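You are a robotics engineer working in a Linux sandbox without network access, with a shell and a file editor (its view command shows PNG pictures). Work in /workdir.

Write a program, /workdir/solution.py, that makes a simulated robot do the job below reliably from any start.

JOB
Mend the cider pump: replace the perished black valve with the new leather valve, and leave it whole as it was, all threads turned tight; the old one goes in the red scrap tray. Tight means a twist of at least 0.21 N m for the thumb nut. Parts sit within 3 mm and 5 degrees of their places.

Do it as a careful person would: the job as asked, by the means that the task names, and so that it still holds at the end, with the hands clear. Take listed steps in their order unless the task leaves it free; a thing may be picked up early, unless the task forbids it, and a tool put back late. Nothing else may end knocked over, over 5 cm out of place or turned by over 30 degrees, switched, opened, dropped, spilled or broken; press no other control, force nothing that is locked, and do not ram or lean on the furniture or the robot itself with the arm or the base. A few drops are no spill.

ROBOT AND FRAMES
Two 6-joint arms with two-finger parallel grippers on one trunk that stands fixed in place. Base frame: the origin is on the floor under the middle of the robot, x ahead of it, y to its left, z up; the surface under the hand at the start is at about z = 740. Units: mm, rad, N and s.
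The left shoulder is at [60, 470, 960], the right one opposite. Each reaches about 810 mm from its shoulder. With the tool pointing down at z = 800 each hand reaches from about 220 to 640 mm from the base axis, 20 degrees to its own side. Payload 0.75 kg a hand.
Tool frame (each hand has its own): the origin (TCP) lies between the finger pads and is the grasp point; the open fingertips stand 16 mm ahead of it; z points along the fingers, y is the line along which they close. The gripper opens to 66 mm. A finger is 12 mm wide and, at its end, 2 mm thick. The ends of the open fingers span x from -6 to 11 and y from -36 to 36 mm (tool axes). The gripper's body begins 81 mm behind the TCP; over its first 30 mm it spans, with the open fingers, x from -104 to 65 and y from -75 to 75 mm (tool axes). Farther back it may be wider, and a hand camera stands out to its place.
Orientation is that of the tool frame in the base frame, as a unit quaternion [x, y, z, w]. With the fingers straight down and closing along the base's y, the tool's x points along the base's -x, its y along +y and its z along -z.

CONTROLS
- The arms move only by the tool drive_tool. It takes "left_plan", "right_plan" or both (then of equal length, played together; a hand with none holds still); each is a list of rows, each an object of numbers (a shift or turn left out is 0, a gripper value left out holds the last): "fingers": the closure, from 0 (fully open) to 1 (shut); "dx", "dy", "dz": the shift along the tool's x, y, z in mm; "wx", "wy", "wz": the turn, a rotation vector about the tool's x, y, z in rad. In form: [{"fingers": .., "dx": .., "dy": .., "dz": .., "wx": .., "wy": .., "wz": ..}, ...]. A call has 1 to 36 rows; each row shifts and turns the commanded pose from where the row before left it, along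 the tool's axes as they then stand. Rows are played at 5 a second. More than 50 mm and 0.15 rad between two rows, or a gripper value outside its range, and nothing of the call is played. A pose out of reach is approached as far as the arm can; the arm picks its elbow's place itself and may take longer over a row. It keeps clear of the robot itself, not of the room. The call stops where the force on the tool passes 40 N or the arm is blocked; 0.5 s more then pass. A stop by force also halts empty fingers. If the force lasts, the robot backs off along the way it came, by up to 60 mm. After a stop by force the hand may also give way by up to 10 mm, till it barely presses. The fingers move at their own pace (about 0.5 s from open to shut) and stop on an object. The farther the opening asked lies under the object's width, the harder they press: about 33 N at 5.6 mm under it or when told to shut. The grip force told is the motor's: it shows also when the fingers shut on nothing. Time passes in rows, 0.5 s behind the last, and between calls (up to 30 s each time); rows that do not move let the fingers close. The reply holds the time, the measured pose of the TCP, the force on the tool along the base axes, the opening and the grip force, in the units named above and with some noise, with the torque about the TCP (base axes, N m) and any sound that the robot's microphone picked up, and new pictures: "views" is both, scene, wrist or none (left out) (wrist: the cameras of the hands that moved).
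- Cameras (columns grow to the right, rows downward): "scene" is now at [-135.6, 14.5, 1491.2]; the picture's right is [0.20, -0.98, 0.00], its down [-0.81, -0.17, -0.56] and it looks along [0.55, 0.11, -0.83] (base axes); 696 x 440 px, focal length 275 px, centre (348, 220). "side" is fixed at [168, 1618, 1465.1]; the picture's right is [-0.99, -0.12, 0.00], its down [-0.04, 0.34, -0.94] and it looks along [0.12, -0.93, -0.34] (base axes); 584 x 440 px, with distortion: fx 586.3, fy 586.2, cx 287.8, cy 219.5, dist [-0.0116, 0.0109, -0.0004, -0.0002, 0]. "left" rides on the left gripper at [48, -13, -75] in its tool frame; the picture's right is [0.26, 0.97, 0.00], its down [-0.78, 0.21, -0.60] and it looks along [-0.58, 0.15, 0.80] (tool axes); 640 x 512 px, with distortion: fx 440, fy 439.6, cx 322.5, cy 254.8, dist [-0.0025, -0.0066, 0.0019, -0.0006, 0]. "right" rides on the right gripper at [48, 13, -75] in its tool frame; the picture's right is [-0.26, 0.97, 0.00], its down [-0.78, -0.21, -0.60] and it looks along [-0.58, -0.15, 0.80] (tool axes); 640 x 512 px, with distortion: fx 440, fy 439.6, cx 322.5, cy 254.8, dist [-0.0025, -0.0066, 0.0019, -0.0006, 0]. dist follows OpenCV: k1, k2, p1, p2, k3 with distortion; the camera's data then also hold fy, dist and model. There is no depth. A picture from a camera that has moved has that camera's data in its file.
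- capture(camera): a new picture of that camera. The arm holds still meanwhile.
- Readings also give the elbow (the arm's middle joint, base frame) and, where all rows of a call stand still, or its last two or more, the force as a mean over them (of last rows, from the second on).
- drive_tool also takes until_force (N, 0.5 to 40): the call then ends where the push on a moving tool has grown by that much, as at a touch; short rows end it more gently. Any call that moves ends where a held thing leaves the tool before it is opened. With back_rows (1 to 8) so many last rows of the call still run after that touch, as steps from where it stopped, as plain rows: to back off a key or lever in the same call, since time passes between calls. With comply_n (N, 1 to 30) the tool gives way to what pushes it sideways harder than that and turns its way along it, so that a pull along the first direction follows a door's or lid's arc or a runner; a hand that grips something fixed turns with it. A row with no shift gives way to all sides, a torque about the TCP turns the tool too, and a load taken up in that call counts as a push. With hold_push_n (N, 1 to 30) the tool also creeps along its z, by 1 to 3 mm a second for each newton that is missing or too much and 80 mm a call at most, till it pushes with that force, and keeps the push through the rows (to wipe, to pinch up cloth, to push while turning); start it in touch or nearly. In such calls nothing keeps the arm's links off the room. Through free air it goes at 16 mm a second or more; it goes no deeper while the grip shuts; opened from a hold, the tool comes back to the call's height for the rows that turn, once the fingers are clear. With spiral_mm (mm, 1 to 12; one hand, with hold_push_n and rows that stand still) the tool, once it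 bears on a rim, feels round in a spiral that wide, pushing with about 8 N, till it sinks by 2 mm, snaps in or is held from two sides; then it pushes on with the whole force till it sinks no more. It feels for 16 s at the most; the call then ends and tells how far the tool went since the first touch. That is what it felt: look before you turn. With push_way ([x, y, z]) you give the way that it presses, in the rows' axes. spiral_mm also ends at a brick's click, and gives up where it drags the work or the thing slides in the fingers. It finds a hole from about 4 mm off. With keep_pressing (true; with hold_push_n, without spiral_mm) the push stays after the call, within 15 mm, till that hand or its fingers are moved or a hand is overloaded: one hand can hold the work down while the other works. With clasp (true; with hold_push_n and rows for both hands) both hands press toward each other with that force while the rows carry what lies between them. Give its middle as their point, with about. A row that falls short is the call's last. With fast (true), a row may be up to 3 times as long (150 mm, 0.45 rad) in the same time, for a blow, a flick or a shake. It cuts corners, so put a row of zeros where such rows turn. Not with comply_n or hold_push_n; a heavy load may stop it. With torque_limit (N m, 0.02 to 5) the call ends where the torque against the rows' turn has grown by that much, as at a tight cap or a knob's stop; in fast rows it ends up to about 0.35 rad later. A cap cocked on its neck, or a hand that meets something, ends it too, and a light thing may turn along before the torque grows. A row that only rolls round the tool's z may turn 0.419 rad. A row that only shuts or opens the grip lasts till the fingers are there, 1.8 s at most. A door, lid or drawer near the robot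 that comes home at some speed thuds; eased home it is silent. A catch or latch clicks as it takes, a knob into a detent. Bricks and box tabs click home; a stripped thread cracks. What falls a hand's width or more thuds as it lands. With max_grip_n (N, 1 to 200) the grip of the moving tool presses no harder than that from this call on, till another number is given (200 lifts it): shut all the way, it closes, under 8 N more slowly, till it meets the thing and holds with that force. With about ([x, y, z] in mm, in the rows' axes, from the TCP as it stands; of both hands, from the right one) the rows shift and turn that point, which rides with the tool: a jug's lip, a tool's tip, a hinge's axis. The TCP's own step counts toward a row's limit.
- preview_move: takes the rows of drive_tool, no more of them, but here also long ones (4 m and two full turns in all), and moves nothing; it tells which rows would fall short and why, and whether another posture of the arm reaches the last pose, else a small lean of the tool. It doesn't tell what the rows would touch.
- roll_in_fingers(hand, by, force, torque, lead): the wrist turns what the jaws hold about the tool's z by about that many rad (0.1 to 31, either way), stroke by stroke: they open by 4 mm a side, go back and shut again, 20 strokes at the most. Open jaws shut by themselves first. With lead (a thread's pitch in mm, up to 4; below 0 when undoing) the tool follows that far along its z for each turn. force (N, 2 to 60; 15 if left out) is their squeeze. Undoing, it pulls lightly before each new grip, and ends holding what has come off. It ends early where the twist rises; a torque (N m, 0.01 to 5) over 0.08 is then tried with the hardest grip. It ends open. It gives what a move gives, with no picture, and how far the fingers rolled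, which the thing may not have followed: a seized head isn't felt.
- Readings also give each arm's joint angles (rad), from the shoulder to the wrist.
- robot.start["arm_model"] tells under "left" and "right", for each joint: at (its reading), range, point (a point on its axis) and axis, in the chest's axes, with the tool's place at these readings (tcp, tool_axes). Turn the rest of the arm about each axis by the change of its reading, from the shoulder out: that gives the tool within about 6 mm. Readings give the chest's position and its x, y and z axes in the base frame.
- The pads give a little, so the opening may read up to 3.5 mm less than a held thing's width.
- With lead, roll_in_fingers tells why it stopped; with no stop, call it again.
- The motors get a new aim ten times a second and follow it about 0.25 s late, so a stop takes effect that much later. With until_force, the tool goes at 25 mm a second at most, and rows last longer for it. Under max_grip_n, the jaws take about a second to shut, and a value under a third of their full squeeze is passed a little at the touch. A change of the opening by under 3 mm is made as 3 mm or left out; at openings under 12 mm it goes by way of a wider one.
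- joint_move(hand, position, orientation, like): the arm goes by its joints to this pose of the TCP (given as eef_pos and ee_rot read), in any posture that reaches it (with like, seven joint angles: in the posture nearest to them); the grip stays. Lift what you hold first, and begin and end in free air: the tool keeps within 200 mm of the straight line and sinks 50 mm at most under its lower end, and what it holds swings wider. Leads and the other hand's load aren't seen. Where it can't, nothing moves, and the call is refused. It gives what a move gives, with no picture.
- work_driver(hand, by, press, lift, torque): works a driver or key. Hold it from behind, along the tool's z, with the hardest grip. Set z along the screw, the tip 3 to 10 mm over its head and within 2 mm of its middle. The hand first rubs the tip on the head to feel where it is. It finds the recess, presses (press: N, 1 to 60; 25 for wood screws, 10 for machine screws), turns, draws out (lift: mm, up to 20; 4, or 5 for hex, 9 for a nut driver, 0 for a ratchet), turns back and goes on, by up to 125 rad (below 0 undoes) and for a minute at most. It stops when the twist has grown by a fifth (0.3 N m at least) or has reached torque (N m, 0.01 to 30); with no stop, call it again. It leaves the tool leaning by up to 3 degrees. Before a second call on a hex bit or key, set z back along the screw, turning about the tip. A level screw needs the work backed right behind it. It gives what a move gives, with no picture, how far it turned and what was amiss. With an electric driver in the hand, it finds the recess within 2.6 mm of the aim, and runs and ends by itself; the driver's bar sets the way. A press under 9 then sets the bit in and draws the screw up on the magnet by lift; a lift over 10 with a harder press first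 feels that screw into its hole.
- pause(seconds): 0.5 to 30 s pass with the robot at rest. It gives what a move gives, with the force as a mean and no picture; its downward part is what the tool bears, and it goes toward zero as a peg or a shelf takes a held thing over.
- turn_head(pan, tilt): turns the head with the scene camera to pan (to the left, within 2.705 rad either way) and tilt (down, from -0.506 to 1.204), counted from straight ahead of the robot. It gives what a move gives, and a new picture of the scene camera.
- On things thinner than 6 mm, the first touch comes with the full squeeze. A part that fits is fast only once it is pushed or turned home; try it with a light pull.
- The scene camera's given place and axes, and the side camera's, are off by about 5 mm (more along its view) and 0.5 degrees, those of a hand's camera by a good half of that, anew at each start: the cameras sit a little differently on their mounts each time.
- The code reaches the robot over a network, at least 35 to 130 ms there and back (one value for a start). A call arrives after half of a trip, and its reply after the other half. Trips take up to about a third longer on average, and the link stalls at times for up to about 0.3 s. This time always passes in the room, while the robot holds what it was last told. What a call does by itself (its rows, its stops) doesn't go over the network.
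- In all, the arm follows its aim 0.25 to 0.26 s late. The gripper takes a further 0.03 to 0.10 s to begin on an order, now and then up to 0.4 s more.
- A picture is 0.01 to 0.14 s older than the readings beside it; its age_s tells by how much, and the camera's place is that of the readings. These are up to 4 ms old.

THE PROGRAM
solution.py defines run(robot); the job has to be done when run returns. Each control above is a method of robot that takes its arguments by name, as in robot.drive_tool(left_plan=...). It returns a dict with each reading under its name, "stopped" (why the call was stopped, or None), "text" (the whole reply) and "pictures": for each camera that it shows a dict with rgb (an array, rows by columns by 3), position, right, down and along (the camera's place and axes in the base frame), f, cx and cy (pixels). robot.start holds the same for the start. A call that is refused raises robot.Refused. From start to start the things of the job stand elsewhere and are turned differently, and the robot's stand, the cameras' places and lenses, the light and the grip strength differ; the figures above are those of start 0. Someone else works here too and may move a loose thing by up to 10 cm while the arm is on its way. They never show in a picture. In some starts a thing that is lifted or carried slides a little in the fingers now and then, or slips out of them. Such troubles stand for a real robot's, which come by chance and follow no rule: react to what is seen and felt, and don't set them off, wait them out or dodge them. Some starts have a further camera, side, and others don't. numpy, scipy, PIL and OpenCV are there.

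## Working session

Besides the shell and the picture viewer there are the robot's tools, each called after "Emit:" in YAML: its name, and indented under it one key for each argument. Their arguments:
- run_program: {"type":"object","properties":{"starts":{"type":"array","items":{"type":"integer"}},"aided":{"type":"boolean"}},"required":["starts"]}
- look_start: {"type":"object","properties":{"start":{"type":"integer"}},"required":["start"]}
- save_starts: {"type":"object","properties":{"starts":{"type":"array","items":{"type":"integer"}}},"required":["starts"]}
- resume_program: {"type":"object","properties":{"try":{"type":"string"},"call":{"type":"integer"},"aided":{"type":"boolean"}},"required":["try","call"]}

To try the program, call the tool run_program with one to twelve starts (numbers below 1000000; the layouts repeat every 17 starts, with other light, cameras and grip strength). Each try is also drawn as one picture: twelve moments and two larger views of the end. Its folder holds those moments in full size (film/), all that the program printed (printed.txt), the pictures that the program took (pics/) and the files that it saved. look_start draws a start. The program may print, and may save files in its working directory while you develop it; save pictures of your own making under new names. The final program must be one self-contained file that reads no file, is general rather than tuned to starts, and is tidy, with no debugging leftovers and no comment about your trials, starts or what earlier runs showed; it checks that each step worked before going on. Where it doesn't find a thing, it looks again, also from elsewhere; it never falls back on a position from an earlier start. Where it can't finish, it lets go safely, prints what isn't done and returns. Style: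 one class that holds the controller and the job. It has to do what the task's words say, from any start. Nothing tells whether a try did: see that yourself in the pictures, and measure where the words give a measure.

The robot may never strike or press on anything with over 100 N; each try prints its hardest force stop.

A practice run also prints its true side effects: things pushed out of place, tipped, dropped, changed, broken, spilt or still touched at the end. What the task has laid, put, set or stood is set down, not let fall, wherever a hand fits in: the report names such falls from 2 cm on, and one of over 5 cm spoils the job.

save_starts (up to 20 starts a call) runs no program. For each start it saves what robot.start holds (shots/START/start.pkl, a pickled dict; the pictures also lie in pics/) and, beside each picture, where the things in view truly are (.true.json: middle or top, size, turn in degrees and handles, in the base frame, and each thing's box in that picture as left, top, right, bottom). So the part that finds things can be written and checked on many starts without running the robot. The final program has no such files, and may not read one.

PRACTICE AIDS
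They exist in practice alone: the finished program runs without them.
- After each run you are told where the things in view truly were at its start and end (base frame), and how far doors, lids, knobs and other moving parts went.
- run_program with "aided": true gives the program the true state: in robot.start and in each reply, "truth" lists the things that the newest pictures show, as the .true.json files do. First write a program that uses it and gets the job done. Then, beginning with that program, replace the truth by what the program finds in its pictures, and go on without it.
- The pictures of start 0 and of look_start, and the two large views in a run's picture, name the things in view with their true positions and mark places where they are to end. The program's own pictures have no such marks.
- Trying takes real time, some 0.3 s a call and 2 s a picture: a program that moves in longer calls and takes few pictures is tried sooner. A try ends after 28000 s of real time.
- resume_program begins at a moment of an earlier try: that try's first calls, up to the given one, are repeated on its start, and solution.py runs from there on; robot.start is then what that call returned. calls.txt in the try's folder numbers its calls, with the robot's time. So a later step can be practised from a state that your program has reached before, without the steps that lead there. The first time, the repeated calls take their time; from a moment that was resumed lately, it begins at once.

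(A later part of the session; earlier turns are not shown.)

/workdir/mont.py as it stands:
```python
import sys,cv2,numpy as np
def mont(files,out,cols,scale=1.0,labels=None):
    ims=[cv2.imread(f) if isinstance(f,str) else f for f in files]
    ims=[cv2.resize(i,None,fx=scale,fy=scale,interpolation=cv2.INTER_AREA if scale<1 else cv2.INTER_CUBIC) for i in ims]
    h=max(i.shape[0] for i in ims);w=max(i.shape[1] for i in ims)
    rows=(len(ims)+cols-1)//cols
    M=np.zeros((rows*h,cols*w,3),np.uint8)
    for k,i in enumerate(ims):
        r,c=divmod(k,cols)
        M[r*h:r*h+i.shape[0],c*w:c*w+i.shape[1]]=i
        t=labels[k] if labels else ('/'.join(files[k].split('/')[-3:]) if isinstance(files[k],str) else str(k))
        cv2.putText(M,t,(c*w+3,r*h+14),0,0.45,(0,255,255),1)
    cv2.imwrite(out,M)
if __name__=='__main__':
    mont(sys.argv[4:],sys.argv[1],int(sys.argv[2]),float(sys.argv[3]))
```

Emit:
run_program:
  starts: [0]
  aided: true

```text
start 0: the program ran to its end; ended at 44 s after 40 calls; force stops 0; side effects: none; picture: runs/002_start0/film.png
truly, at the start (base frame, mm): cider pump foot middle [391.0, 52.0, 822.0], turned -109.0 degrees; new leather valve middle [450.0, 390.0, 753.0], turned -90.0 degrees; copper barrel middle [391.0, 52.0, 836.0], turned -109.0 degrees; pump plunger middle [391.0, 52.0, 875.0], turned -109.0 degrees; pump head middle [374.0, 58.0, 899.0], turned -109.0 degrees; thumb nut middle [410.0, 107.0, 905.0], turned -109.0 degrees; thumb nut middle [372.0, -3.0, 905.0], turned -109.0 degrees; plunger grip middle [391.0, 52.0, 946.0], turned -109.0 degrees; red scrap tray top [457.0, -178.0, 744.0], turned -85.0 degrees; red scrap tray middle [457.0, -178.0, 752.0], turned -85.0 degrees
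truly, at the end (base frame, mm): cider pump foot middle [391.0, 52.0, 822.0], turned -109.0 degrees; new leather valve middle [450.0, 390.0, 753.0], turned -90.0 degrees; copper barrel middle [391.0, 52.0, 836.0], turned -109.0 degrees; pump plunger middle [391.0, 52.0, 875.0], turned -109.0 degrees; pump head middle [374.0, 58.0, 899.0], turned -109.0 degrees; thumb nut middle [410.0, 107.0, 905.0], turned -109.0 degrees; thumb nut middle [372.0, -3.0, 905.0], turned -109.0 degrees; plunger grip middle [391.0, 52.0, 946.0], turned -109.0 degrees; red scrap tray top [457.0, -178.0, 744.0], turned -85.0 degrees; white spares dish middle [450.0, 390.0, 746.0], turned -90.0 degrees; striped shirt middle [622.0, 696.0, 770.0], its own corners (two of the hem, then the upper outer ends) [[633.0, 664.0, 749.0], [640.0, 690.0, 741.0], [708.0, 754.0, 741.0], [522.0, 669.0, 742.0]], the middle of its top edge [605.0, 739.0, 742.0], 21% lying open; red scrap tray middle [457.0, -178.0, 752.0], turned -85.0 degrees; pump leaflet middle [680.0, 28.0, 873.0], turned -85.0 degrees
: [0.0, -0.2, 0.4]
left_wrist_torque: [0.02, 0.02, -0.03]
left_width: 65.9
left_gripper_force: 0.1
left_joint angles: [1.049, 0.255, 0.0, 1.045, 0.0, 1.857, 1.045]
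left_elbow: [126.0, 353.9, 1234.9]
right_eef_pos: [331.1, -329.8, 1078.3]
right_ee_rot: [0.0, 1.0, 0.001, -0.003]
right_contact_force: [5.4, 2.7, 3.2]
right_wrist_torque: [-0.12, 0.09, -0.02]
right_width: 65.9
right_gripper_force: 0.0
right_joint angles: [0.473, -0.175, 0.0, 1.705, 0.005, 1.618, 0.473]
right_elbow: [66.0, -466.9, 1266.1]
right joints allow a turn about the tool's z of: [2.443, -3.491]
chest position: [-0.2, -0.1, 960.0]
chest axes: [[1.0, 0.0, 0.0], [0.0, 1.0, 0.0], [0.0, 0.0, 1.0]]
head pan, tilt: [0.201, 0.981]
[ 330.9 -329.7 1078.2]
[ 330.8 -329.8 1078.2]
[ 330.7 -329.8 1078.1]
[ 330.1 -330.3 1077.8]
[ 329.5 -330.4 1077.5]
[ 329.3 -330.5 1077.8]
[ 328.  -331.1 1078.2]
[ 327.7 -331.3 1077.6]
[ 326.  -330.3 1077.6]
[ 325.9 -330.3 1077.6]
[ 325.3 -330.  1077.3]
[ 324.8 -329.  1077.5]
[ 324.3 -328.4 1077.4]
[ 324.1 -327.9 1077.5]
[ 323.4 -326.8 1077.5]
[ 323.9 -326.5 1077.6]
[ 323.9 -326.5 1077.6]
[ 324.5 -326.2 1077.6]
[ 324.9 -326.  1077.1]
[ 325.2 -325.7 1076.2]
[ 324.7 -325.7 1074.9]
[ 324.8 -325.4 1074.8]
[ 324.6 -325.5 1074.8]
[ 324.  -325.7 1075. ]
[ 323.4 -326.  1075. ]
[ 323.3 -326.2 1075.9]
[ 323.2 -326.  1076.7]
left goal [ 450.   60. 1050.] err [-3.8  1.1  1.6] [-0.22  0.96 -0.05] None [-6.2, 8.3, -3.4] 26.7
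left goal [ 540.  150. 1010.] err [ 5.2 -0.8 -6.3] [ 0.1  -0.09  0.61] None [4.9, -4.1, 1.3] 28.1
left goal [ 540.   50. 1010.] err [-2.2 18.6  4.7] [-0.26 -0.23 -0.41] None [-2.2, 1.9, 0.4] 29.4
left goal [ 540.  -30. 1010.] err [-2.1 98.7  5.2] [-0.37 -0.23 -0.44] None [-2.1, 2.8, 0.5] 30.3
left goal [ 450.   60. 1050.] err [  0.4  -3.9 -14.1] [ 0.94  0.38 -0.02] None [8.2, -10.2, 2.9] 31.7
left goal [ 391.   52. 1050.] err [ 1.   2.9 12.6] [-0.69 -2.29 -0.23] None [-4.1, 5.1, -1.3] 33.3
left goal [ 330.   52. 1010.] err [  1.4   0.7 -10. ] [1.15 0.46 0.46] None [7.0, -10.2, 2.8] 34.7
left goal [ 300.  200. 1000.] err [-0.4 -0.3  1.3] [-0.57  0.34 -0.23] None [5.0, -5.3, 1.2] 36.3
left goal [300. 200. 880.] err [ 2.5 -1.6  9.1] [-1.26 -0.88  0.58] None [-0.5, -0.4, 2.9] 38.5
left goal [ 300.  200. 1000.] err [ -1.1   1.7 -12.4] [ 1.26  1.03 -0.34] None [1.7, -1.0, -4.1] 40.8
left goal [420. 390. 850.] err [-1.6 -4.2  7. ] [-0.92 -0.34 -0.34] None [-4.2, 1.7, 0.3] 42.9
left goal [450. 390. 800.] err [-0.4 -2.1  0.7] [-0.23 -0.11  0.  ] None [-4.9, 1.9, 1.5] 44.0
```

```bash
cd /workdir; ls runs/002_start0 runs/002_start0/*/; cat runs/002_start0/calls.txt | cut -c1-250| head -50; python3 mont.py v/m1.png 3 1 runs/002_start0/pics/0[0-9][1-9]*_left.png
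```

```text
runs/002_start0:
calls.txt
film
film.png
pics
printed.txt
solution.py

runs/002_start0/film/:
00_0s.png
01_5s.png
02_10s.png
03_10s.png
04_16s.png
05_21s.png
06_27s.png
07_32s.png
08_39s.png
09_39s.png
10_44s.png
11_44s.png

runs/002_start0/pics/:
000_left.json
000_left.png
000_right.json
000_right.png
000_scene.json
000_scene.png
000_side.json
000_side.png
033_left.json
033_left.png
035_left.json
035_left.png
036_left.json
036_left.png
037_left.json
037_left.png
040_left.json
040_left.png
041_left.json
041_left.png
042_left.json
042_left.png
043_left.json
043_left.png
046_left.json
046_left.png
047_left.json
047_left.png
1 2.0 s drive_tool
2 2.9 s drive_tool
3 3.7 s drive_tool
4 4.6 s drive_tool
5 5.4 s drive_tool
6 6.3 s drive_tool
7 7.1 s drive_tool
8 8.0 s drive_tool
9 8.8 s drive_tool
10 9.7 s drive_tool
11 10.5 s drive_tool
12 11.4 s drive_tool
13 12.2 s drive_tool
14 13.1 s drive_tool
15 14.0 s drive_tool
16 14.8 s drive_tool
17 15.6 s drive_tool
18 16.5 s drive_tool
19 17.4 s drive_tool
20 18.2 s drive_tool
21 19.1 s drive_tool
22 19.9 s drive_tool
23 20.8 s drive_tool
24 21.6 s drive_tool
25 22.5 s drive_tool
26 23.3 s drive_tool
27 24.2 s drive_tool
28 25.0 s drive_tool
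29 26.7 s drive_tool
30 28.1 s drive_tool
31 29.4 s drive_tool
32 30.3 s drive_tool
33 31.7 s drive_tool
34 33.3 s drive_tool
35 34.7 s drive_tool
36 36.3 s drive_tool
37 38.5 s drive_tool
38 40.8 s drive_tool
39 42.9 s drive_tool
40 44.0 s drive_tool
```

View /workdir/v/m1.png

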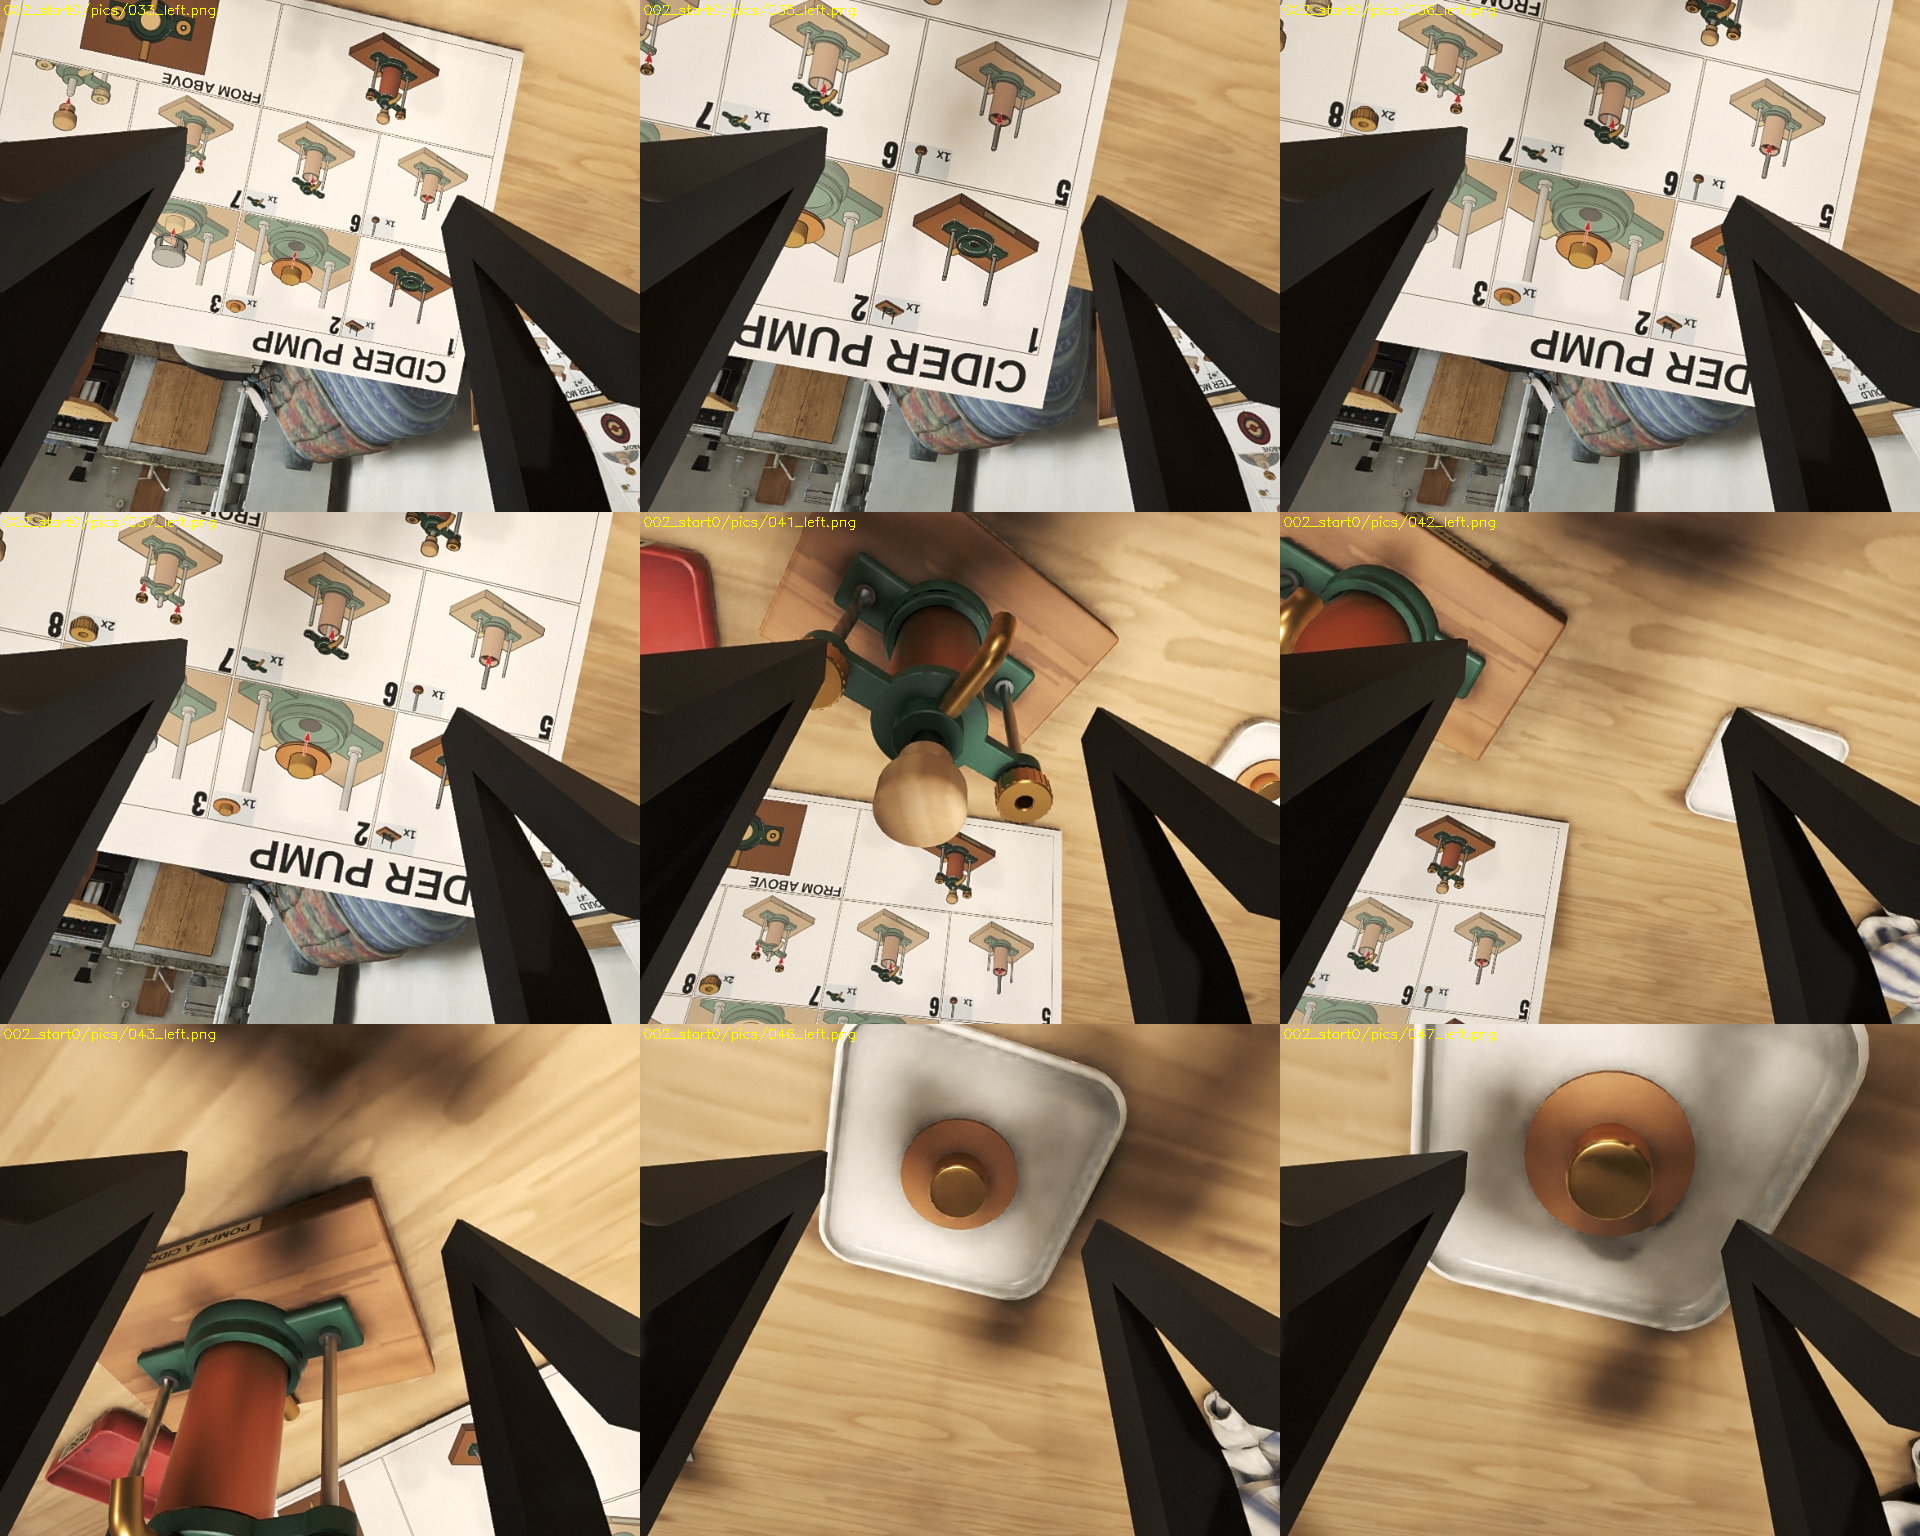

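```bash
cd /workdir; cat > solution.py <<'E'
import numpy as np, pickle
from scipy.spatial.transform import Rotation as Rot
DOWN=np.diag([-1.,1,-1])
def Rz(a): return Rot.from_rotvec([0,0,a]).as_matrix()
def Ry(a): return Rot.from_rotvec([0,a,0]).as_matrix()
def run(robot):
    st=[robot.start]
    def pose(h): return np.array(st[0][h+'_eef_pos']),Rot.from_quat(st[0][h+'_ee_rot']).as_matrix()
    cmd={h:pose(h) for h in ('left','right')}
    def go(h,p,R,fing=None,views='none',step=40):
        p0,R0=cmd[h]; p=np.array(p,float)
        rv=Rot.from_matrix(R0.T@R).as_rotvec()
        n=int(max(1,np.ceil(np.linalg.norm(p-p0)/step),np.ceil(np.linalg.norm(rv)/0.14)))
        rows=[]
        for i in range(n):
            Ri=R0@Rot.from_rotvec(rv*i/n).as_matrix()
            d=Ri.T@(p-p0)/n
            r=dict(dx=d[0],dy=d[1],dz=d[2],wx=rv[0]/n,wy=rv[1]/n,wz=rv[2]/n)
            if fing is not None: r['fingers']=fing
            rows.append({k:float(v) for k,v in r.items()})
        rows+=[{'dx':0.0}]*2
        st[0]=robot.drive_tool(**{h+'_plan':rows},views=views)
        cmd[h]=(p,R)
        p1,R1=pose(h)
        print(h,'goal',p,'err',(p1-p).round(1),np.degrees(Rot.from_matrix(R1@R.T).as_rotvec()).round(2),st[0]['stopped'],st[0][h+'_contact_force'],st[0]['time'],st[0][h+'_joint angles'])
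        if st[0]['stopped']: print(st[0]['text'])
    go('left',[330,400,1080],DOWN)
    R=Ry(-0.45)@DOWN
    go('right',[450,-60,1050],R,views='wrist')
    go('right',[560,-30,1050],R,views='wrist')
    go('right',[580,-120,1040],R,views='wrist')
    go('right',[560,-120,970],R,views='wrist')
    go('right',[510,-120,900],R,views='wrist')
    go('right',[450,-120,1050],R)
    go('right',[330,-200,1000],DOWN)
    # side views of the pump
    for yaw,p,t in ((1.2,[350,-120,900],0.6),(1.2,[350,-100,930],0.8),(0.5,[280,-50,900],0.5),(-0.3,[250,70,900],0.5),(-0.3,[290,70,950],0.7)):
        go('right',p,Rz(yaw)@Ry(-t)@DOWN,views='wrist')
    go('right',[300,0,1050],DOWN)
    go('right',[391,52,1000],DOWN,views='wrist')
E
```

```text
(no output)
```

Emit:
run_program:
  starts: [0]
  aided: true

```text
start 0: the program ran to its end; ended at 29 s after 15 calls; force stops 0; side effects: none; picture: runs/003_start0/film.png
truly, at the start (base frame, mm): cider pump foot middle [391.0, 52.0, 822.0], turned -109.0 degrees; new leather valve middle [450.0, 390.0, 753.0], turned -90.0 degrees; copper barrel middle [391.0, 52.0, 836.0], turned -109.0 degrees; pump plunger middle [391.0, 52.0, 875.0], turned -109.0 degrees; pump head middle [374.0, 58.0, 899.0], turned -109.0 degrees; thumb nut middle [410.0, 107.0, 905.0], turned -109.0 degrees; thumb nut middle [372.0, -3.0, 905.0], turned -109.0 degrees; plunger grip middle [391.0, 52.0, 946.0], turned -109.0 degrees; red scrap tray top [457.0, -178.0, 744.0], turned -85.0 degrees; red scrap tray middle [457.0, -178.0, 752.0], turned -85.0 degrees
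truly, at the end (base frame, mm): cider pump foot middle [391.0, 52.0, 822.0], turned -109.0 degrees; new leather valve middle [450.0, 390.0, 753.0], turned -90.0 degrees; copper barrel middle [391.0, 52.0, 836.0], turned -109.0 degrees; pump plunger middle [391.0, 52.0, 875.0], turned -109.0 degrees; pump head middle [374.0, 58.0, 899.0], turned -109.0 degrees; thumb nut middle [410.0, 107.0, 905.0], turned -109.0 degrees; thumb nut middle [372.0, -3.0, 905.0], turned -109.0 degrees; plunger grip middle [391.0, 52.0, 946.0], turned -109.0 degrees; red scrap tray top [457.0, -178.0, 744.0], turned -85.0 degrees; white spares dish middle [450.0, 390.0, 746.0], turned -90.0 degrees; red scrap tray middle [457.0, -178.0, 752.0], turned -85.0 degrees; pump leaflet middle [680.0, 28.0, 873.0], turned -85.0 degrees
left goal [ 330.  400. 1080.] err [ 0.7  0.7 -2.4] [-0.34  0.57  0.23] None [6.2, -1.4, 2.2] 2.6 [0.244, -0.257, 0.0, 1.787, 0.009, 1.62, 0.248]
right goal [ 450.  -60. 1050.] err [-2.1 -1.1  1.4] [ 0.05  0.38 -0.22] None [-5.1, -8.3, -3.7] 4.7 [0.934, 0.574, 0.0, 0.82, -0.354, 1.477, 0.922]
right goal [ 560.  -30. 1050.] err [-70.4 -20.6   2.1] [ 0.14 -0.09 -0.09] None [-2.0, -4.5, -0.2] 5.9 [0.885, 0.878, 0.0, 0.26, -0.346, 1.698, 0.791]
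right goal [ 580. -120. 1040.] err [-69.7 -19.3 -10.5] [-0.67  0.82 -0.15] None [8.7, 8.1, 1.5] 7.7 [0.737, 0.497, 0.0, 1.023, -0.305, 1.312, 0.77]
right goal [ 560. -120.  970.] err [-69.6 -19.4 -10.6] [-0.58  1.07 -0.02] None [7.7, 7.8, 0.4] 9.1 [0.764, 0.461, 0.0, 1.316, -0.342, 1.075, 0.881]
right goal [ 510. -120.  900.] err [-70.6 -19.4  -8.3] [-0.67  0.71 -0.15] None [5.7, 6.3, -1.5] 10.8 [0.845, 0.422, 0.0, 1.62, -0.44, 0.857, 1.094]
right goal [ 450. -120. 1050.] err [-71.6 -21.4  -9.4] [-0.92  0.6  -0.09] None [0.8, 0.8, -2.9] 12.8 [0.958, 0.161, 0.0, 1.494, -0.384, 1.258, 1.031]
right goal [ 330. -200. 1000.] err [-71.1 -18.1  -1.6] [0.11 0.   0.34] None [4.2, 5.2, 0.8] 14.7 [0.902, -0.103, 0.0, 1.897, 0.0, 1.346, 0.895]
right goal [ 350. -120.  900.] err [-71.4 -17.1   4.9] [ 0.66 -0.19  0.24] None [-0.2, -0.1, 3.1] 17.8 [0.904, -0.009, 0.0, 2.274, 0.55, 0.332, -0.773]
right goal [ 350. -100.  930.] err [-70.4 -19.   -2. ] [0.23 0.07 0.07] None [3.9, 5.0, -1.6] 19.2 [0.911, -0.042, 0.0, 2.323, 1.213, 0.225, -1.408]
right goal [280. -50. 900.] err [-69.9 -21.6   1.1] [ 0.29 -0.73  0.44] None [-1.6, -5.5, 0.2] 21.9 [1.389, 0.173, 0.0, 2.002, -0.611, 0.723, 1.297]
right goal [250.  70. 900.] err [-69.  -20.    2.4] [ 0.1  -0.65  0.15] None [0.3, -9.8, 0.9] 24.1 [1.52, 0.782, 0.0, 0.97, -0.496, 1.527, 1.876]
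right goal [290.  70. 950.] err [-72.9 -19.9   1.2] [ 0.21 -0.13  0.14] None [-1.2, -11.0, -0.7] 25.6 [1.511, 0.813, 0.0, 0.822, -0.682, 1.67, 1.798]
right goal [ 300.    0. 1050.] err [-70.6 -19.  -11.2] [-1.03  0.    0.23] None [0.2, 2.8, -2.6] 27.9 [1.215, 0.466, 0.0, 0.981, -0.007, 1.714, 1.21]
right goal [ 391.   52. 1000.] err [-83.1 -27.7   8.1] [ 0.   -0.23  0.  ] None [-2.1, -4.3, 0.0] 29.3 [1.107, 0.927, 0.0, 0.251, -0.003, 1.962, 1.107]
```

```bash
cd /workdir; python3 -c "
import json,pickle,glob,numpy as np
for i in range(17):
    d={}
    for f in glob.glob(f'shots/{i}/pics/*.true.json'):
        for o in json.load(open(f))['things']:
            d[o['name']]=o
    s=pickle.load(open(f'shots/{i}/start.pkl','rb'))
    L=np.array(s['arm_model']['left']['point'][1]);R=np.array(s['arm_model']['right']['point'][1])
    c=np.array(d['cider pump foot']['centre'][:2]);y=np.radians(d['cider pump foot']['yaw']);u=np.array([np.cos(y),np.sin(y)])
    f=lambda p:'%d/%d'%(np.linalg.norm(p-L[:2]),np.linalg.norm(p-R[:2]))
    print(i,s['chest position'],L,R,'pump',f(c),'nutR',f(c+58*u),'nutL',f(c-58*u),'valve',f(np.array(d['new leather valve']['centre'][:2])),'tray',f(np.array(d['red scrap tray'].get('centre',d['red scrap tray'].get('top'))[:2])), s.get('head pan, tilt'), [(k,p['rgb'].shape[:2],p['f']) for k,p in s['pictures'].items()])
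"; python3 mont.py v/m1.png 4 0.8 $(ls runs/003_start0/pics/*_right.png | tail -n +2)
```

```text
0 [-0.2, -0.1, 960.0] [ 60. 470.   0.] [  60. -470.    0.] pump 533/618 nutR 566/561 nutL 504/674 valve 398/944 tray 759/492 [0.201, 0.981] [('scene', (440, 696), 274.9), ('right', (512, 640), 440.0), ('left', (512, 640), 440.0), ('side', (440, 584), 586.3)]
1 [-0.0, 0.0, 960.1] [ 60. 470.   0.] [  60. -470.    0.] pump 578/661 nutR 634/639 nutL 523/687 valve 467/907 tray 831/519 None [('scene', (440, 696), 535.2), ('right', (512, 640), 440.0), ('left', (512, 640), 440.0), ('side', (440, 584), 508.2)]
2 [0.1, 0.1, 960.0] [ 60. 470.   0.] [  60. -470.    0.] pump 549/607 nutR 586/553 nutL 516/663 valve 400/959 tray 773/513 None [('scene', (440, 696), 498.2), ('right', (512, 640), 440.0), ('left', (512, 640), 440.0), ('side', (440, 584), 476.6)]
3 [-0.0, 0.2, 960.0] [ 60. 470.   0.] [  60. -470.    0.] pump 641/525 nutR 699/508 nutL 583/548 valve 435/848 tray 874/428 None [('scene', (440, 696), 521.8), ('right', (512, 640), 440.0), ('left', (512, 640), 440.0), ('side', (440, 584), 520.6)]
4 [-0.0, -0.1, 960.0] [ 60. 470.   0.] [  60. -470.    0.] pump 517/639 nutR 568/597 nutL 467/683 valve 458/921 tray 878/542 None [('scene', (440, 696), 604.4), ('right', (512, 640), 440.0), ('left', (512, 640), 440.0), ('side', (440, 584), 586.3)]
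5 [-0.2, -0.2, 959.8] [ 60. 470.   0.] [  60. -470.    0.] pump 509/624 nutR 567/598 nutL 452/654 valve 361/901 tray 812/438 None [('scene', (440, 696), 604.4), ('right', (512, 640), 440.0), ('left', (512, 640), 440.0), ('side', (440, 584), 586.3)]
6 [0.0, 0.1, 960.0] [ 60. 470.   0.] [  60. -470.    0.] pump 525/644 nutR 581/615 nutL 469/676 valve 416/895 tray 894/470 None [('scene', (440, 696), 534.8), ('right', (512, 640), 440.0), ('left', (512, 640), 440.0), ('side', (440, 584), 586.3)]
7 [-0.1, 0.0, 960.0] [ 60. 470.   0.] [  60. -470.    0.] pump 508/627 nutR 523/570 nutL 498/684 valve 441/1010 tray 800/588 None [('scene', (440, 696), 591.0), ('right', (512, 640), 440.0), ('left', (512, 640), 440.0), ('side', (440, 584), 550.4)]
8 [0.1, 0.1, 960.1] [ 60. 470.   0.] [  60. -470.    0.] pump 540/637 nutR 592/599 nutL 489/678 valve 460/915 tray 899/568 None [('scene', (440, 696), 604.4), ('right', (512, 640), 440.0), ('left', (512, 640), 440.0), ('side', (440, 584), 547.8)]
9 [0.0, 0.1, 959.9] [ 60. 470.   0.] [  60. -470.    0.] pump 474/667 nutR 523/620 nutL 428/715 valve 390/1036 tray 731/583 None [('scene', (440, 696), 554.6), ('right', (512, 640), 440.0), ('left', (512, 640), 440.0), ('side', (440, 584), 586.3)]
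10 [0.0, 0.1, 960.1] [ 60. 470.   0.] [  60. -470.    0.] pump 586/525 nutR 638/481 nutL 535/573 valve 411/898 tray 824/468 None [('scene', (440, 696), 604.4), ('right', (512, 640), 440.0), ('left', (512, 640), 440.0), ('side', (440, 584), 553.7)]
11 [-0.1, 0.2, 960.1] [ 60. 470.   0.] [  60. -470.    0.] pump 498/653 nutR 551/615 nutL 445/694 valve 426/862 tray 908/506 None [('scene', (440, 696), 604.4), ('right', (512, 640), 440.0), ('left', (512, 640), 440.0), ('side', (440, 584), 536.3)]
12 [-0.1, -0.1, 959.9] [ 60. 470.   0.] [  60. -470.    0.] pump 541/594 nutR 598/566 nutL 484/625 valve 408/797 tray 888/428 None [('scene', (440, 696), 596.9), ('right', (512, 640), 440.0), ('left', (512, 640), 440.0), ('side', (440, 584), 586.3)]
13 [-0.2, -0.0, 960.0] [ 60. 470.   0.] [  60. -470.    0.] pump 618/564 nutR 675/563 nutL 561/572 valve 466/793 tray 950/452 None [('scene', (440, 696), 604.4), ('right', (512, 640), 440.0), ('left', (512, 640), 440.0), ('side', (440, 584), 586.3)]
14 [-0.1, 0.0, 959.9] [ 60. 470.   0.] [  60. -470.    0.] pump 527/644 nutR 581/610 nutL 473/681 valve 458/921 tray 847/545 None [('scene', (440, 696), 604.4), ('right', (512, 640), 440.0), ('left', (512, 640), 440.0), ('side', (440, 584), 586.3)]
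15 [-0.1, -0.1, 959.9] [ 60. 470.   0.] [  60. -470.    0.] pump 511/682 nutR 530/624 nutL 499/739 valve 441/1010 tray 801/629 None [('scene', (440, 696), 604.4), ('right', (512, 640), 440.0), ('left', (512, 640), 440.0), ('side', (440, 584), 586.3)]
16 [-0.1, 0.0, 959.9] [ 60. 470.   0.] [  60. -470.    0.] pump 472/593 nutR 493/537 nutL 457/649 valve 398/944 tray 813/523 None [('scene', (440, 696), 604.4), ('right', (512, 640), 440.0), ('left', (512, 640), 440.0), ('side', (440, 584), 586.3)]
```

View /workdir/v/m1.png

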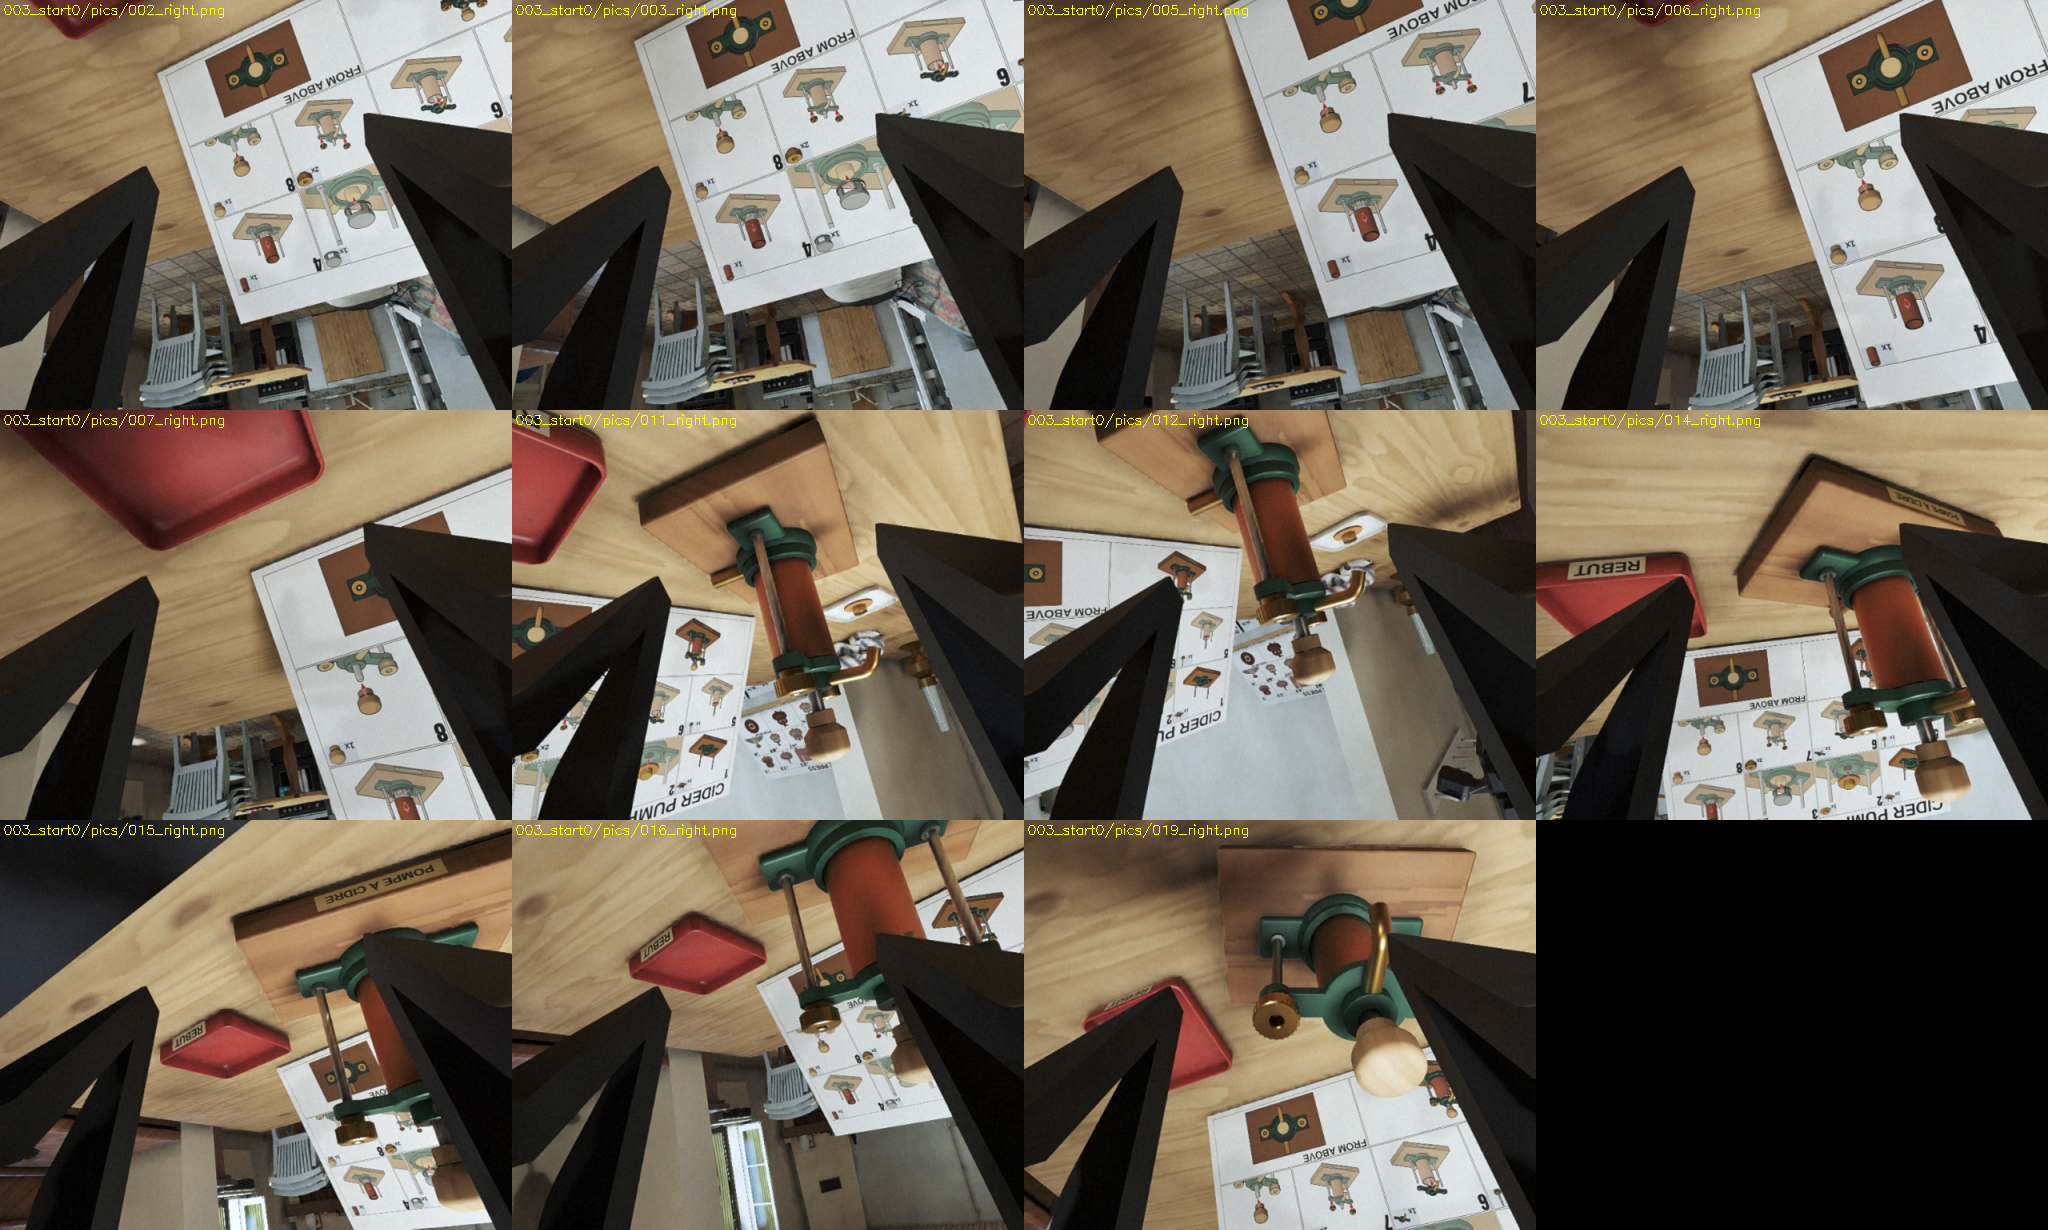

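```bash
cd /workdir; python3 -c "
import cv2
from mont import mont
def c(f,x,y,w,h): return cv2.rotate(cv2.imread(f)[y:y+h,x:x+w],cv2.ROTATE_180)
a='runs/002_start0/pics/';b='runs/003_start0/pics/'
ims=[c(a+'037_left.png',215,150,190,190),c(b+'003_right.png',330,150,190,190),c(b+'006_right.png',360,300,190,190),c(a+'035_left.png',280,20,190,190),c(a+'035_left.png',90,0,190,170),c(b+'007_right.png',360,250,190,190),c(a+'035_left.png',240,160,190,190),c(b+'006_right.png',350,0,220,170)]
mont(ims,'v/m1.png',4,2.4)
"
```

```text
(no output)
```

View /workdir/v/m1.png

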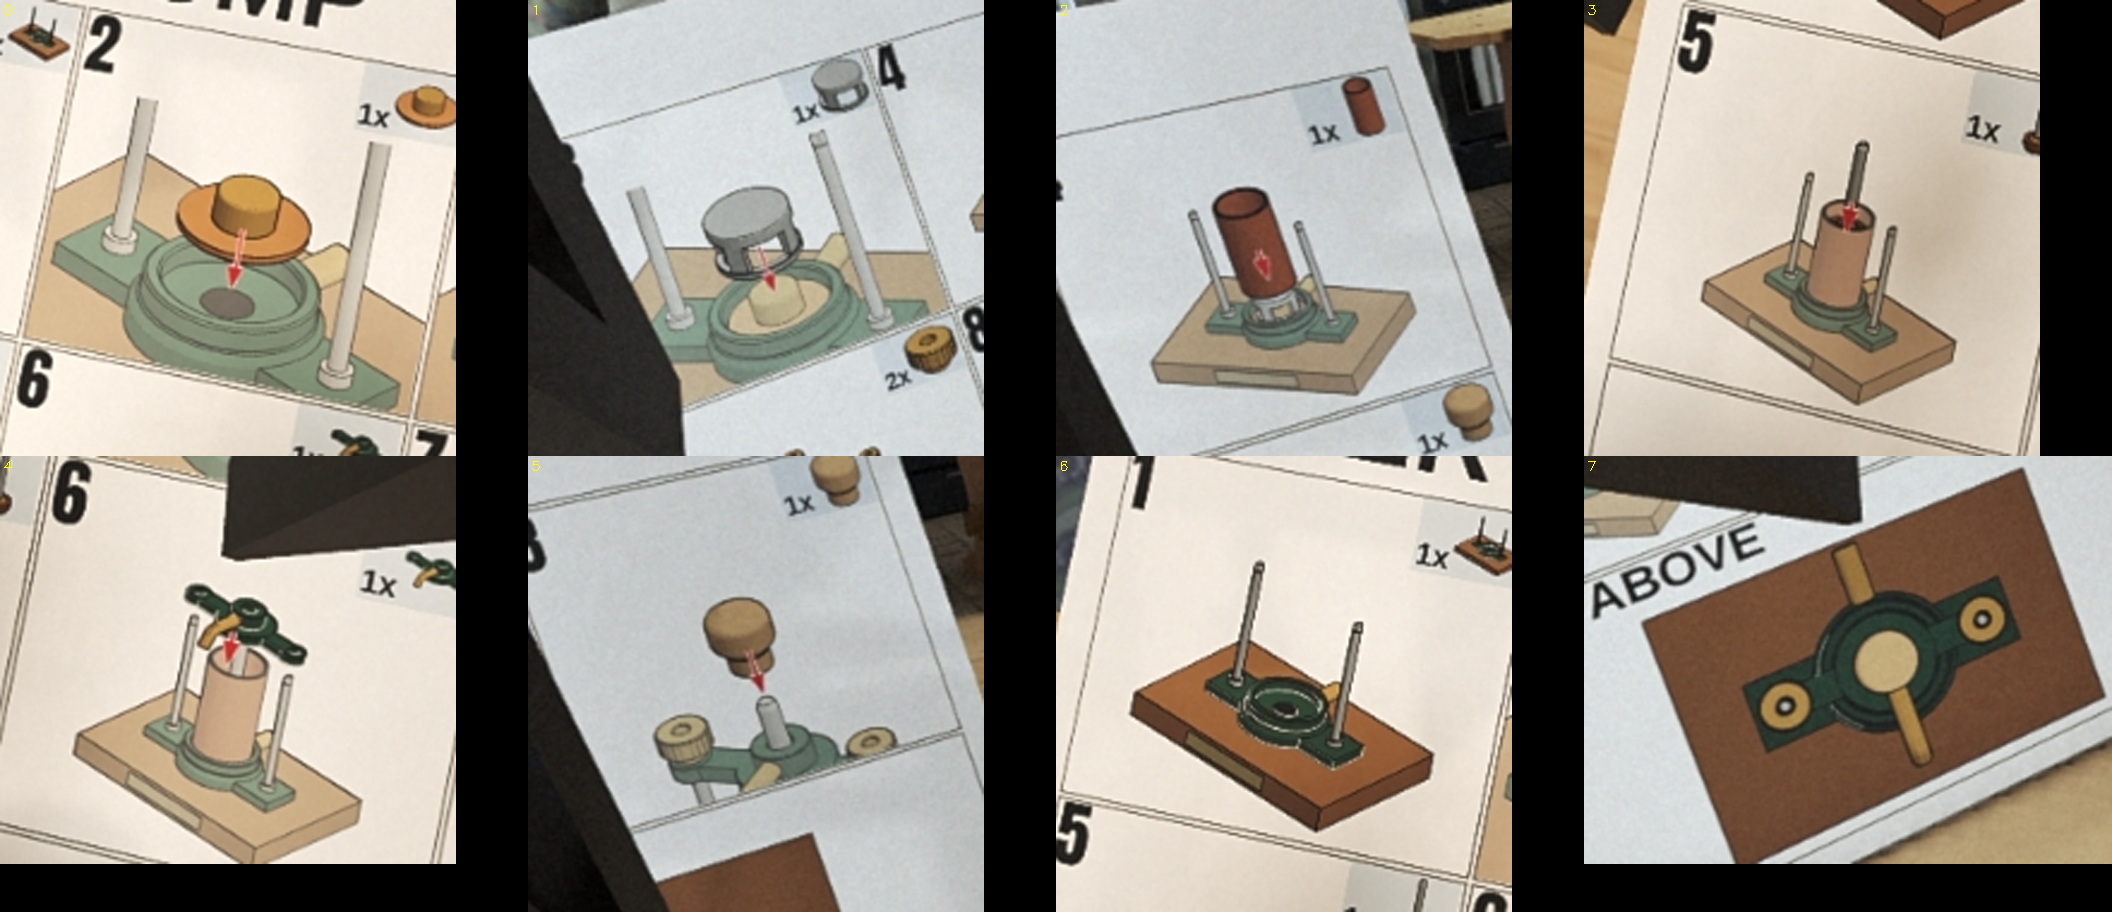

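```bash
cd /workdir
cat > solution.py <<'E'
import numpy as np, pickle
from scipy.spatial.transform import Rotation as Rot
DOWN=np.diag([-1.,1,-1])
def Rz(a): return Rot.from_rotvec([0,0,a]).as_matrix()
def Ry(a): return Rot.from_rotvec([0,a,0]).as_matrix()
def run(robot):
    st=[robot.start]
    log=[]
    def pose(h): return np.array(st[0][h+'_eef_pos']),Rot.from_quat(st[0][h+'_ee_rot']).as_matrix()
    cmd={h:pose(h) for h in ('left','right')}
    def go(h,p,R,fing=None,views='none',step=40):
        p0,R0=cmd[h]; p=np.array(p,float)
        rv=Rot.from_matrix(R0.T@R).as_rotvec()
        n=int(max(1,np.ceil(np.linalg.norm(p-p0)/step),np.ceil(np.linalg.norm(rv)/0.14)))
        rows=[]
        for i in range(n):
            Ri=R0@Rot.from_rotvec(rv*i/n).as_matrix()
            d=Ri.T@(p-p0)/n
            r=dict(dx=d[0],dy=d[1],dz=d[2],wx=rv[0]/n,wy=rv[1]/n,wz=rv[2]/n)
            if fing is not None: r['fingers']=fing
            rows.append({k:float(v) for k,v in r.items()})
        rows+=[{'dx':0.0}]*2
        st[0]=robot.drive_tool(**{h+'_plan':rows},views=views)
        cmd[h]=(p,R)
        p1,R1=pose(h)
        print(h,'goal',p,'err',(p1-p).round(1),np.degrees(Rot.from_matrix(R1@R.T).as_rotvec()).round(2),st[0]['stopped'],st[0][h+'_contact_force'],st[0]['time'],st[0][h+'_width'])
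        if st[0]['stopped']: print(st[0]['text']); cmd[h]=pose(h)
        if views!='none': log.append(st[0])
    def cap(c):
        r=robot.capture(camera=c); log.append(r)
    for f in (0.25,0.5,0.75,1.0,0.0):
        st[0]=robot.drive_tool(left_plan=[{'fingers':f}]*3,right_plan=[{'fingers':f}]*3,views='wrist'); log.append(st[0]); print(st[0]['left_width'],st[0]['right_width'])
    go('left',[250,40,1020],DOWN)
    go('right',[250,-230,1130],Rz(np.pi/2)@Ry(-0.75)@DOWN)
    cap('right')
    for a in (-0.785,-1.57,0.785,1.57):
        go('left',[250,40,1020],Rz(a)@DOWN)
        cap('right')
    print(log[-1]['text'])
    print(robot.preview_move(left_plan=[{'dx':-300.0}])['text'])
    pickle.dump(log,open('log.pkl','wb'))
E
```

```text
(no output)
```

Emit:
run_program:
  starts: [9]
  aided: true

```text
start 9: the program ran to its end; ended at 25 s after 17 calls; force stops 0; side effects: none; picture: runs/004_start9/film.png
truly, at the start (base frame, mm): cider pump foot middle [377.0, 117.0, 822.0], turned -83.0 degrees; new leather valve middle [450.0, 490.0, 753.0], turned -90.0 degrees; copper barrel middle [377.0, 117.0, 836.0], turned -83.0 degrees; pump plunger middle [377.0, 117.0, 875.0], turned -83.0 degrees; pump head middle [359.0, 115.0, 899.0], turned -83.0 degrees; thumb nut middle [371.0, 174.0, 905.0], turned -83.0 degrees; thumb nut middle [384.0, 59.0, 905.0], turned -83.0 degrees; plunger grip middle [377.0, 117.0, 946.0], turned -83.0 degrees; red scrap tray top [514.0, -104.0, 744.0], turned -76.0 degrees; white spares dish middle [450.0, 490.0, 746.0], turned -90.0 degrees; pump leaflet middle [694.0, 260.0, 873.0], turned -79.0 degrees; red scrap tray middle [514.0, -104.0, 752.0], turned -76.0 degrees
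truly, at the end (base frame, mm): cider pump foot middle [377.0, 117.0, 822.0], turned -83.0 degrees; new leather valve middle [450.0, 490.0, 753.0], turned -90.0 degrees; copper barrel middle [377.0, 117.0, 836.0], turned -83.0 degrees; pump plunger middle [377.0, 117.0, 875.0], turned -83.0 degrees; pump head middle [359.0, 115.0, 899.0], turned -83.0 degrees; thumb nut middle [371.0, 174.0, 905.0], turned -83.0 degrees; thumb nut middle [384.0, 59.0, 905.0], turned -83.0 degrees; plunger grip middle [377.0, 117.0, 946.0], turned -83.0 degrees; red scrap tray top [514.0, -104.0, 744.0], turned -76.0 degrees; red scrap tray middle [514.0, -104.0, 752.0], turned -76.0 degrees
50.0 50.0
32.9 32.9
17.0 17.0
0.0 0.0
65.9 65.9
left goal [ 250.   40. 1020.] err [33.1 42.6 10.3] [ 0.46 -0.34  1.83] None [-2.8, 15.8, -0.6] 9.8 65.9
right goal [ 250. -230. 1130.] err [ 1.5 -1.7  0.9] [ 0.25 -0.14 -0.32] None [3.5, 2.9, 2.6] 13.4 65.9
left goal [ 250.   40. 1020.] err [19.  33.   7.2] [ 0.64 -0.26  0.2 ] None [-0.2, -1.5, 3.0] 15.8 65.9
left goal [ 250.   40. 1020.] err [19.1 32.8  6.9] [ 0.49 -0.32  0.12] None [-0.2, -1.3, 1.5] 18.2 65.9
left goal [ 250.   40. 1020.] err [19.4 32.6  6. ] [ 0.43 -0.44 -0.2 ] None [0.9, -2.0, 1.8] 22.8 65.9
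left goal [ 250.   40. 1020.] err [19.3 32.7  5.8] [ 0.49 -0.32 -0.04] None [1.0, -0.4, 0.5] 25.2 65.9
taken
every row is in reach
```

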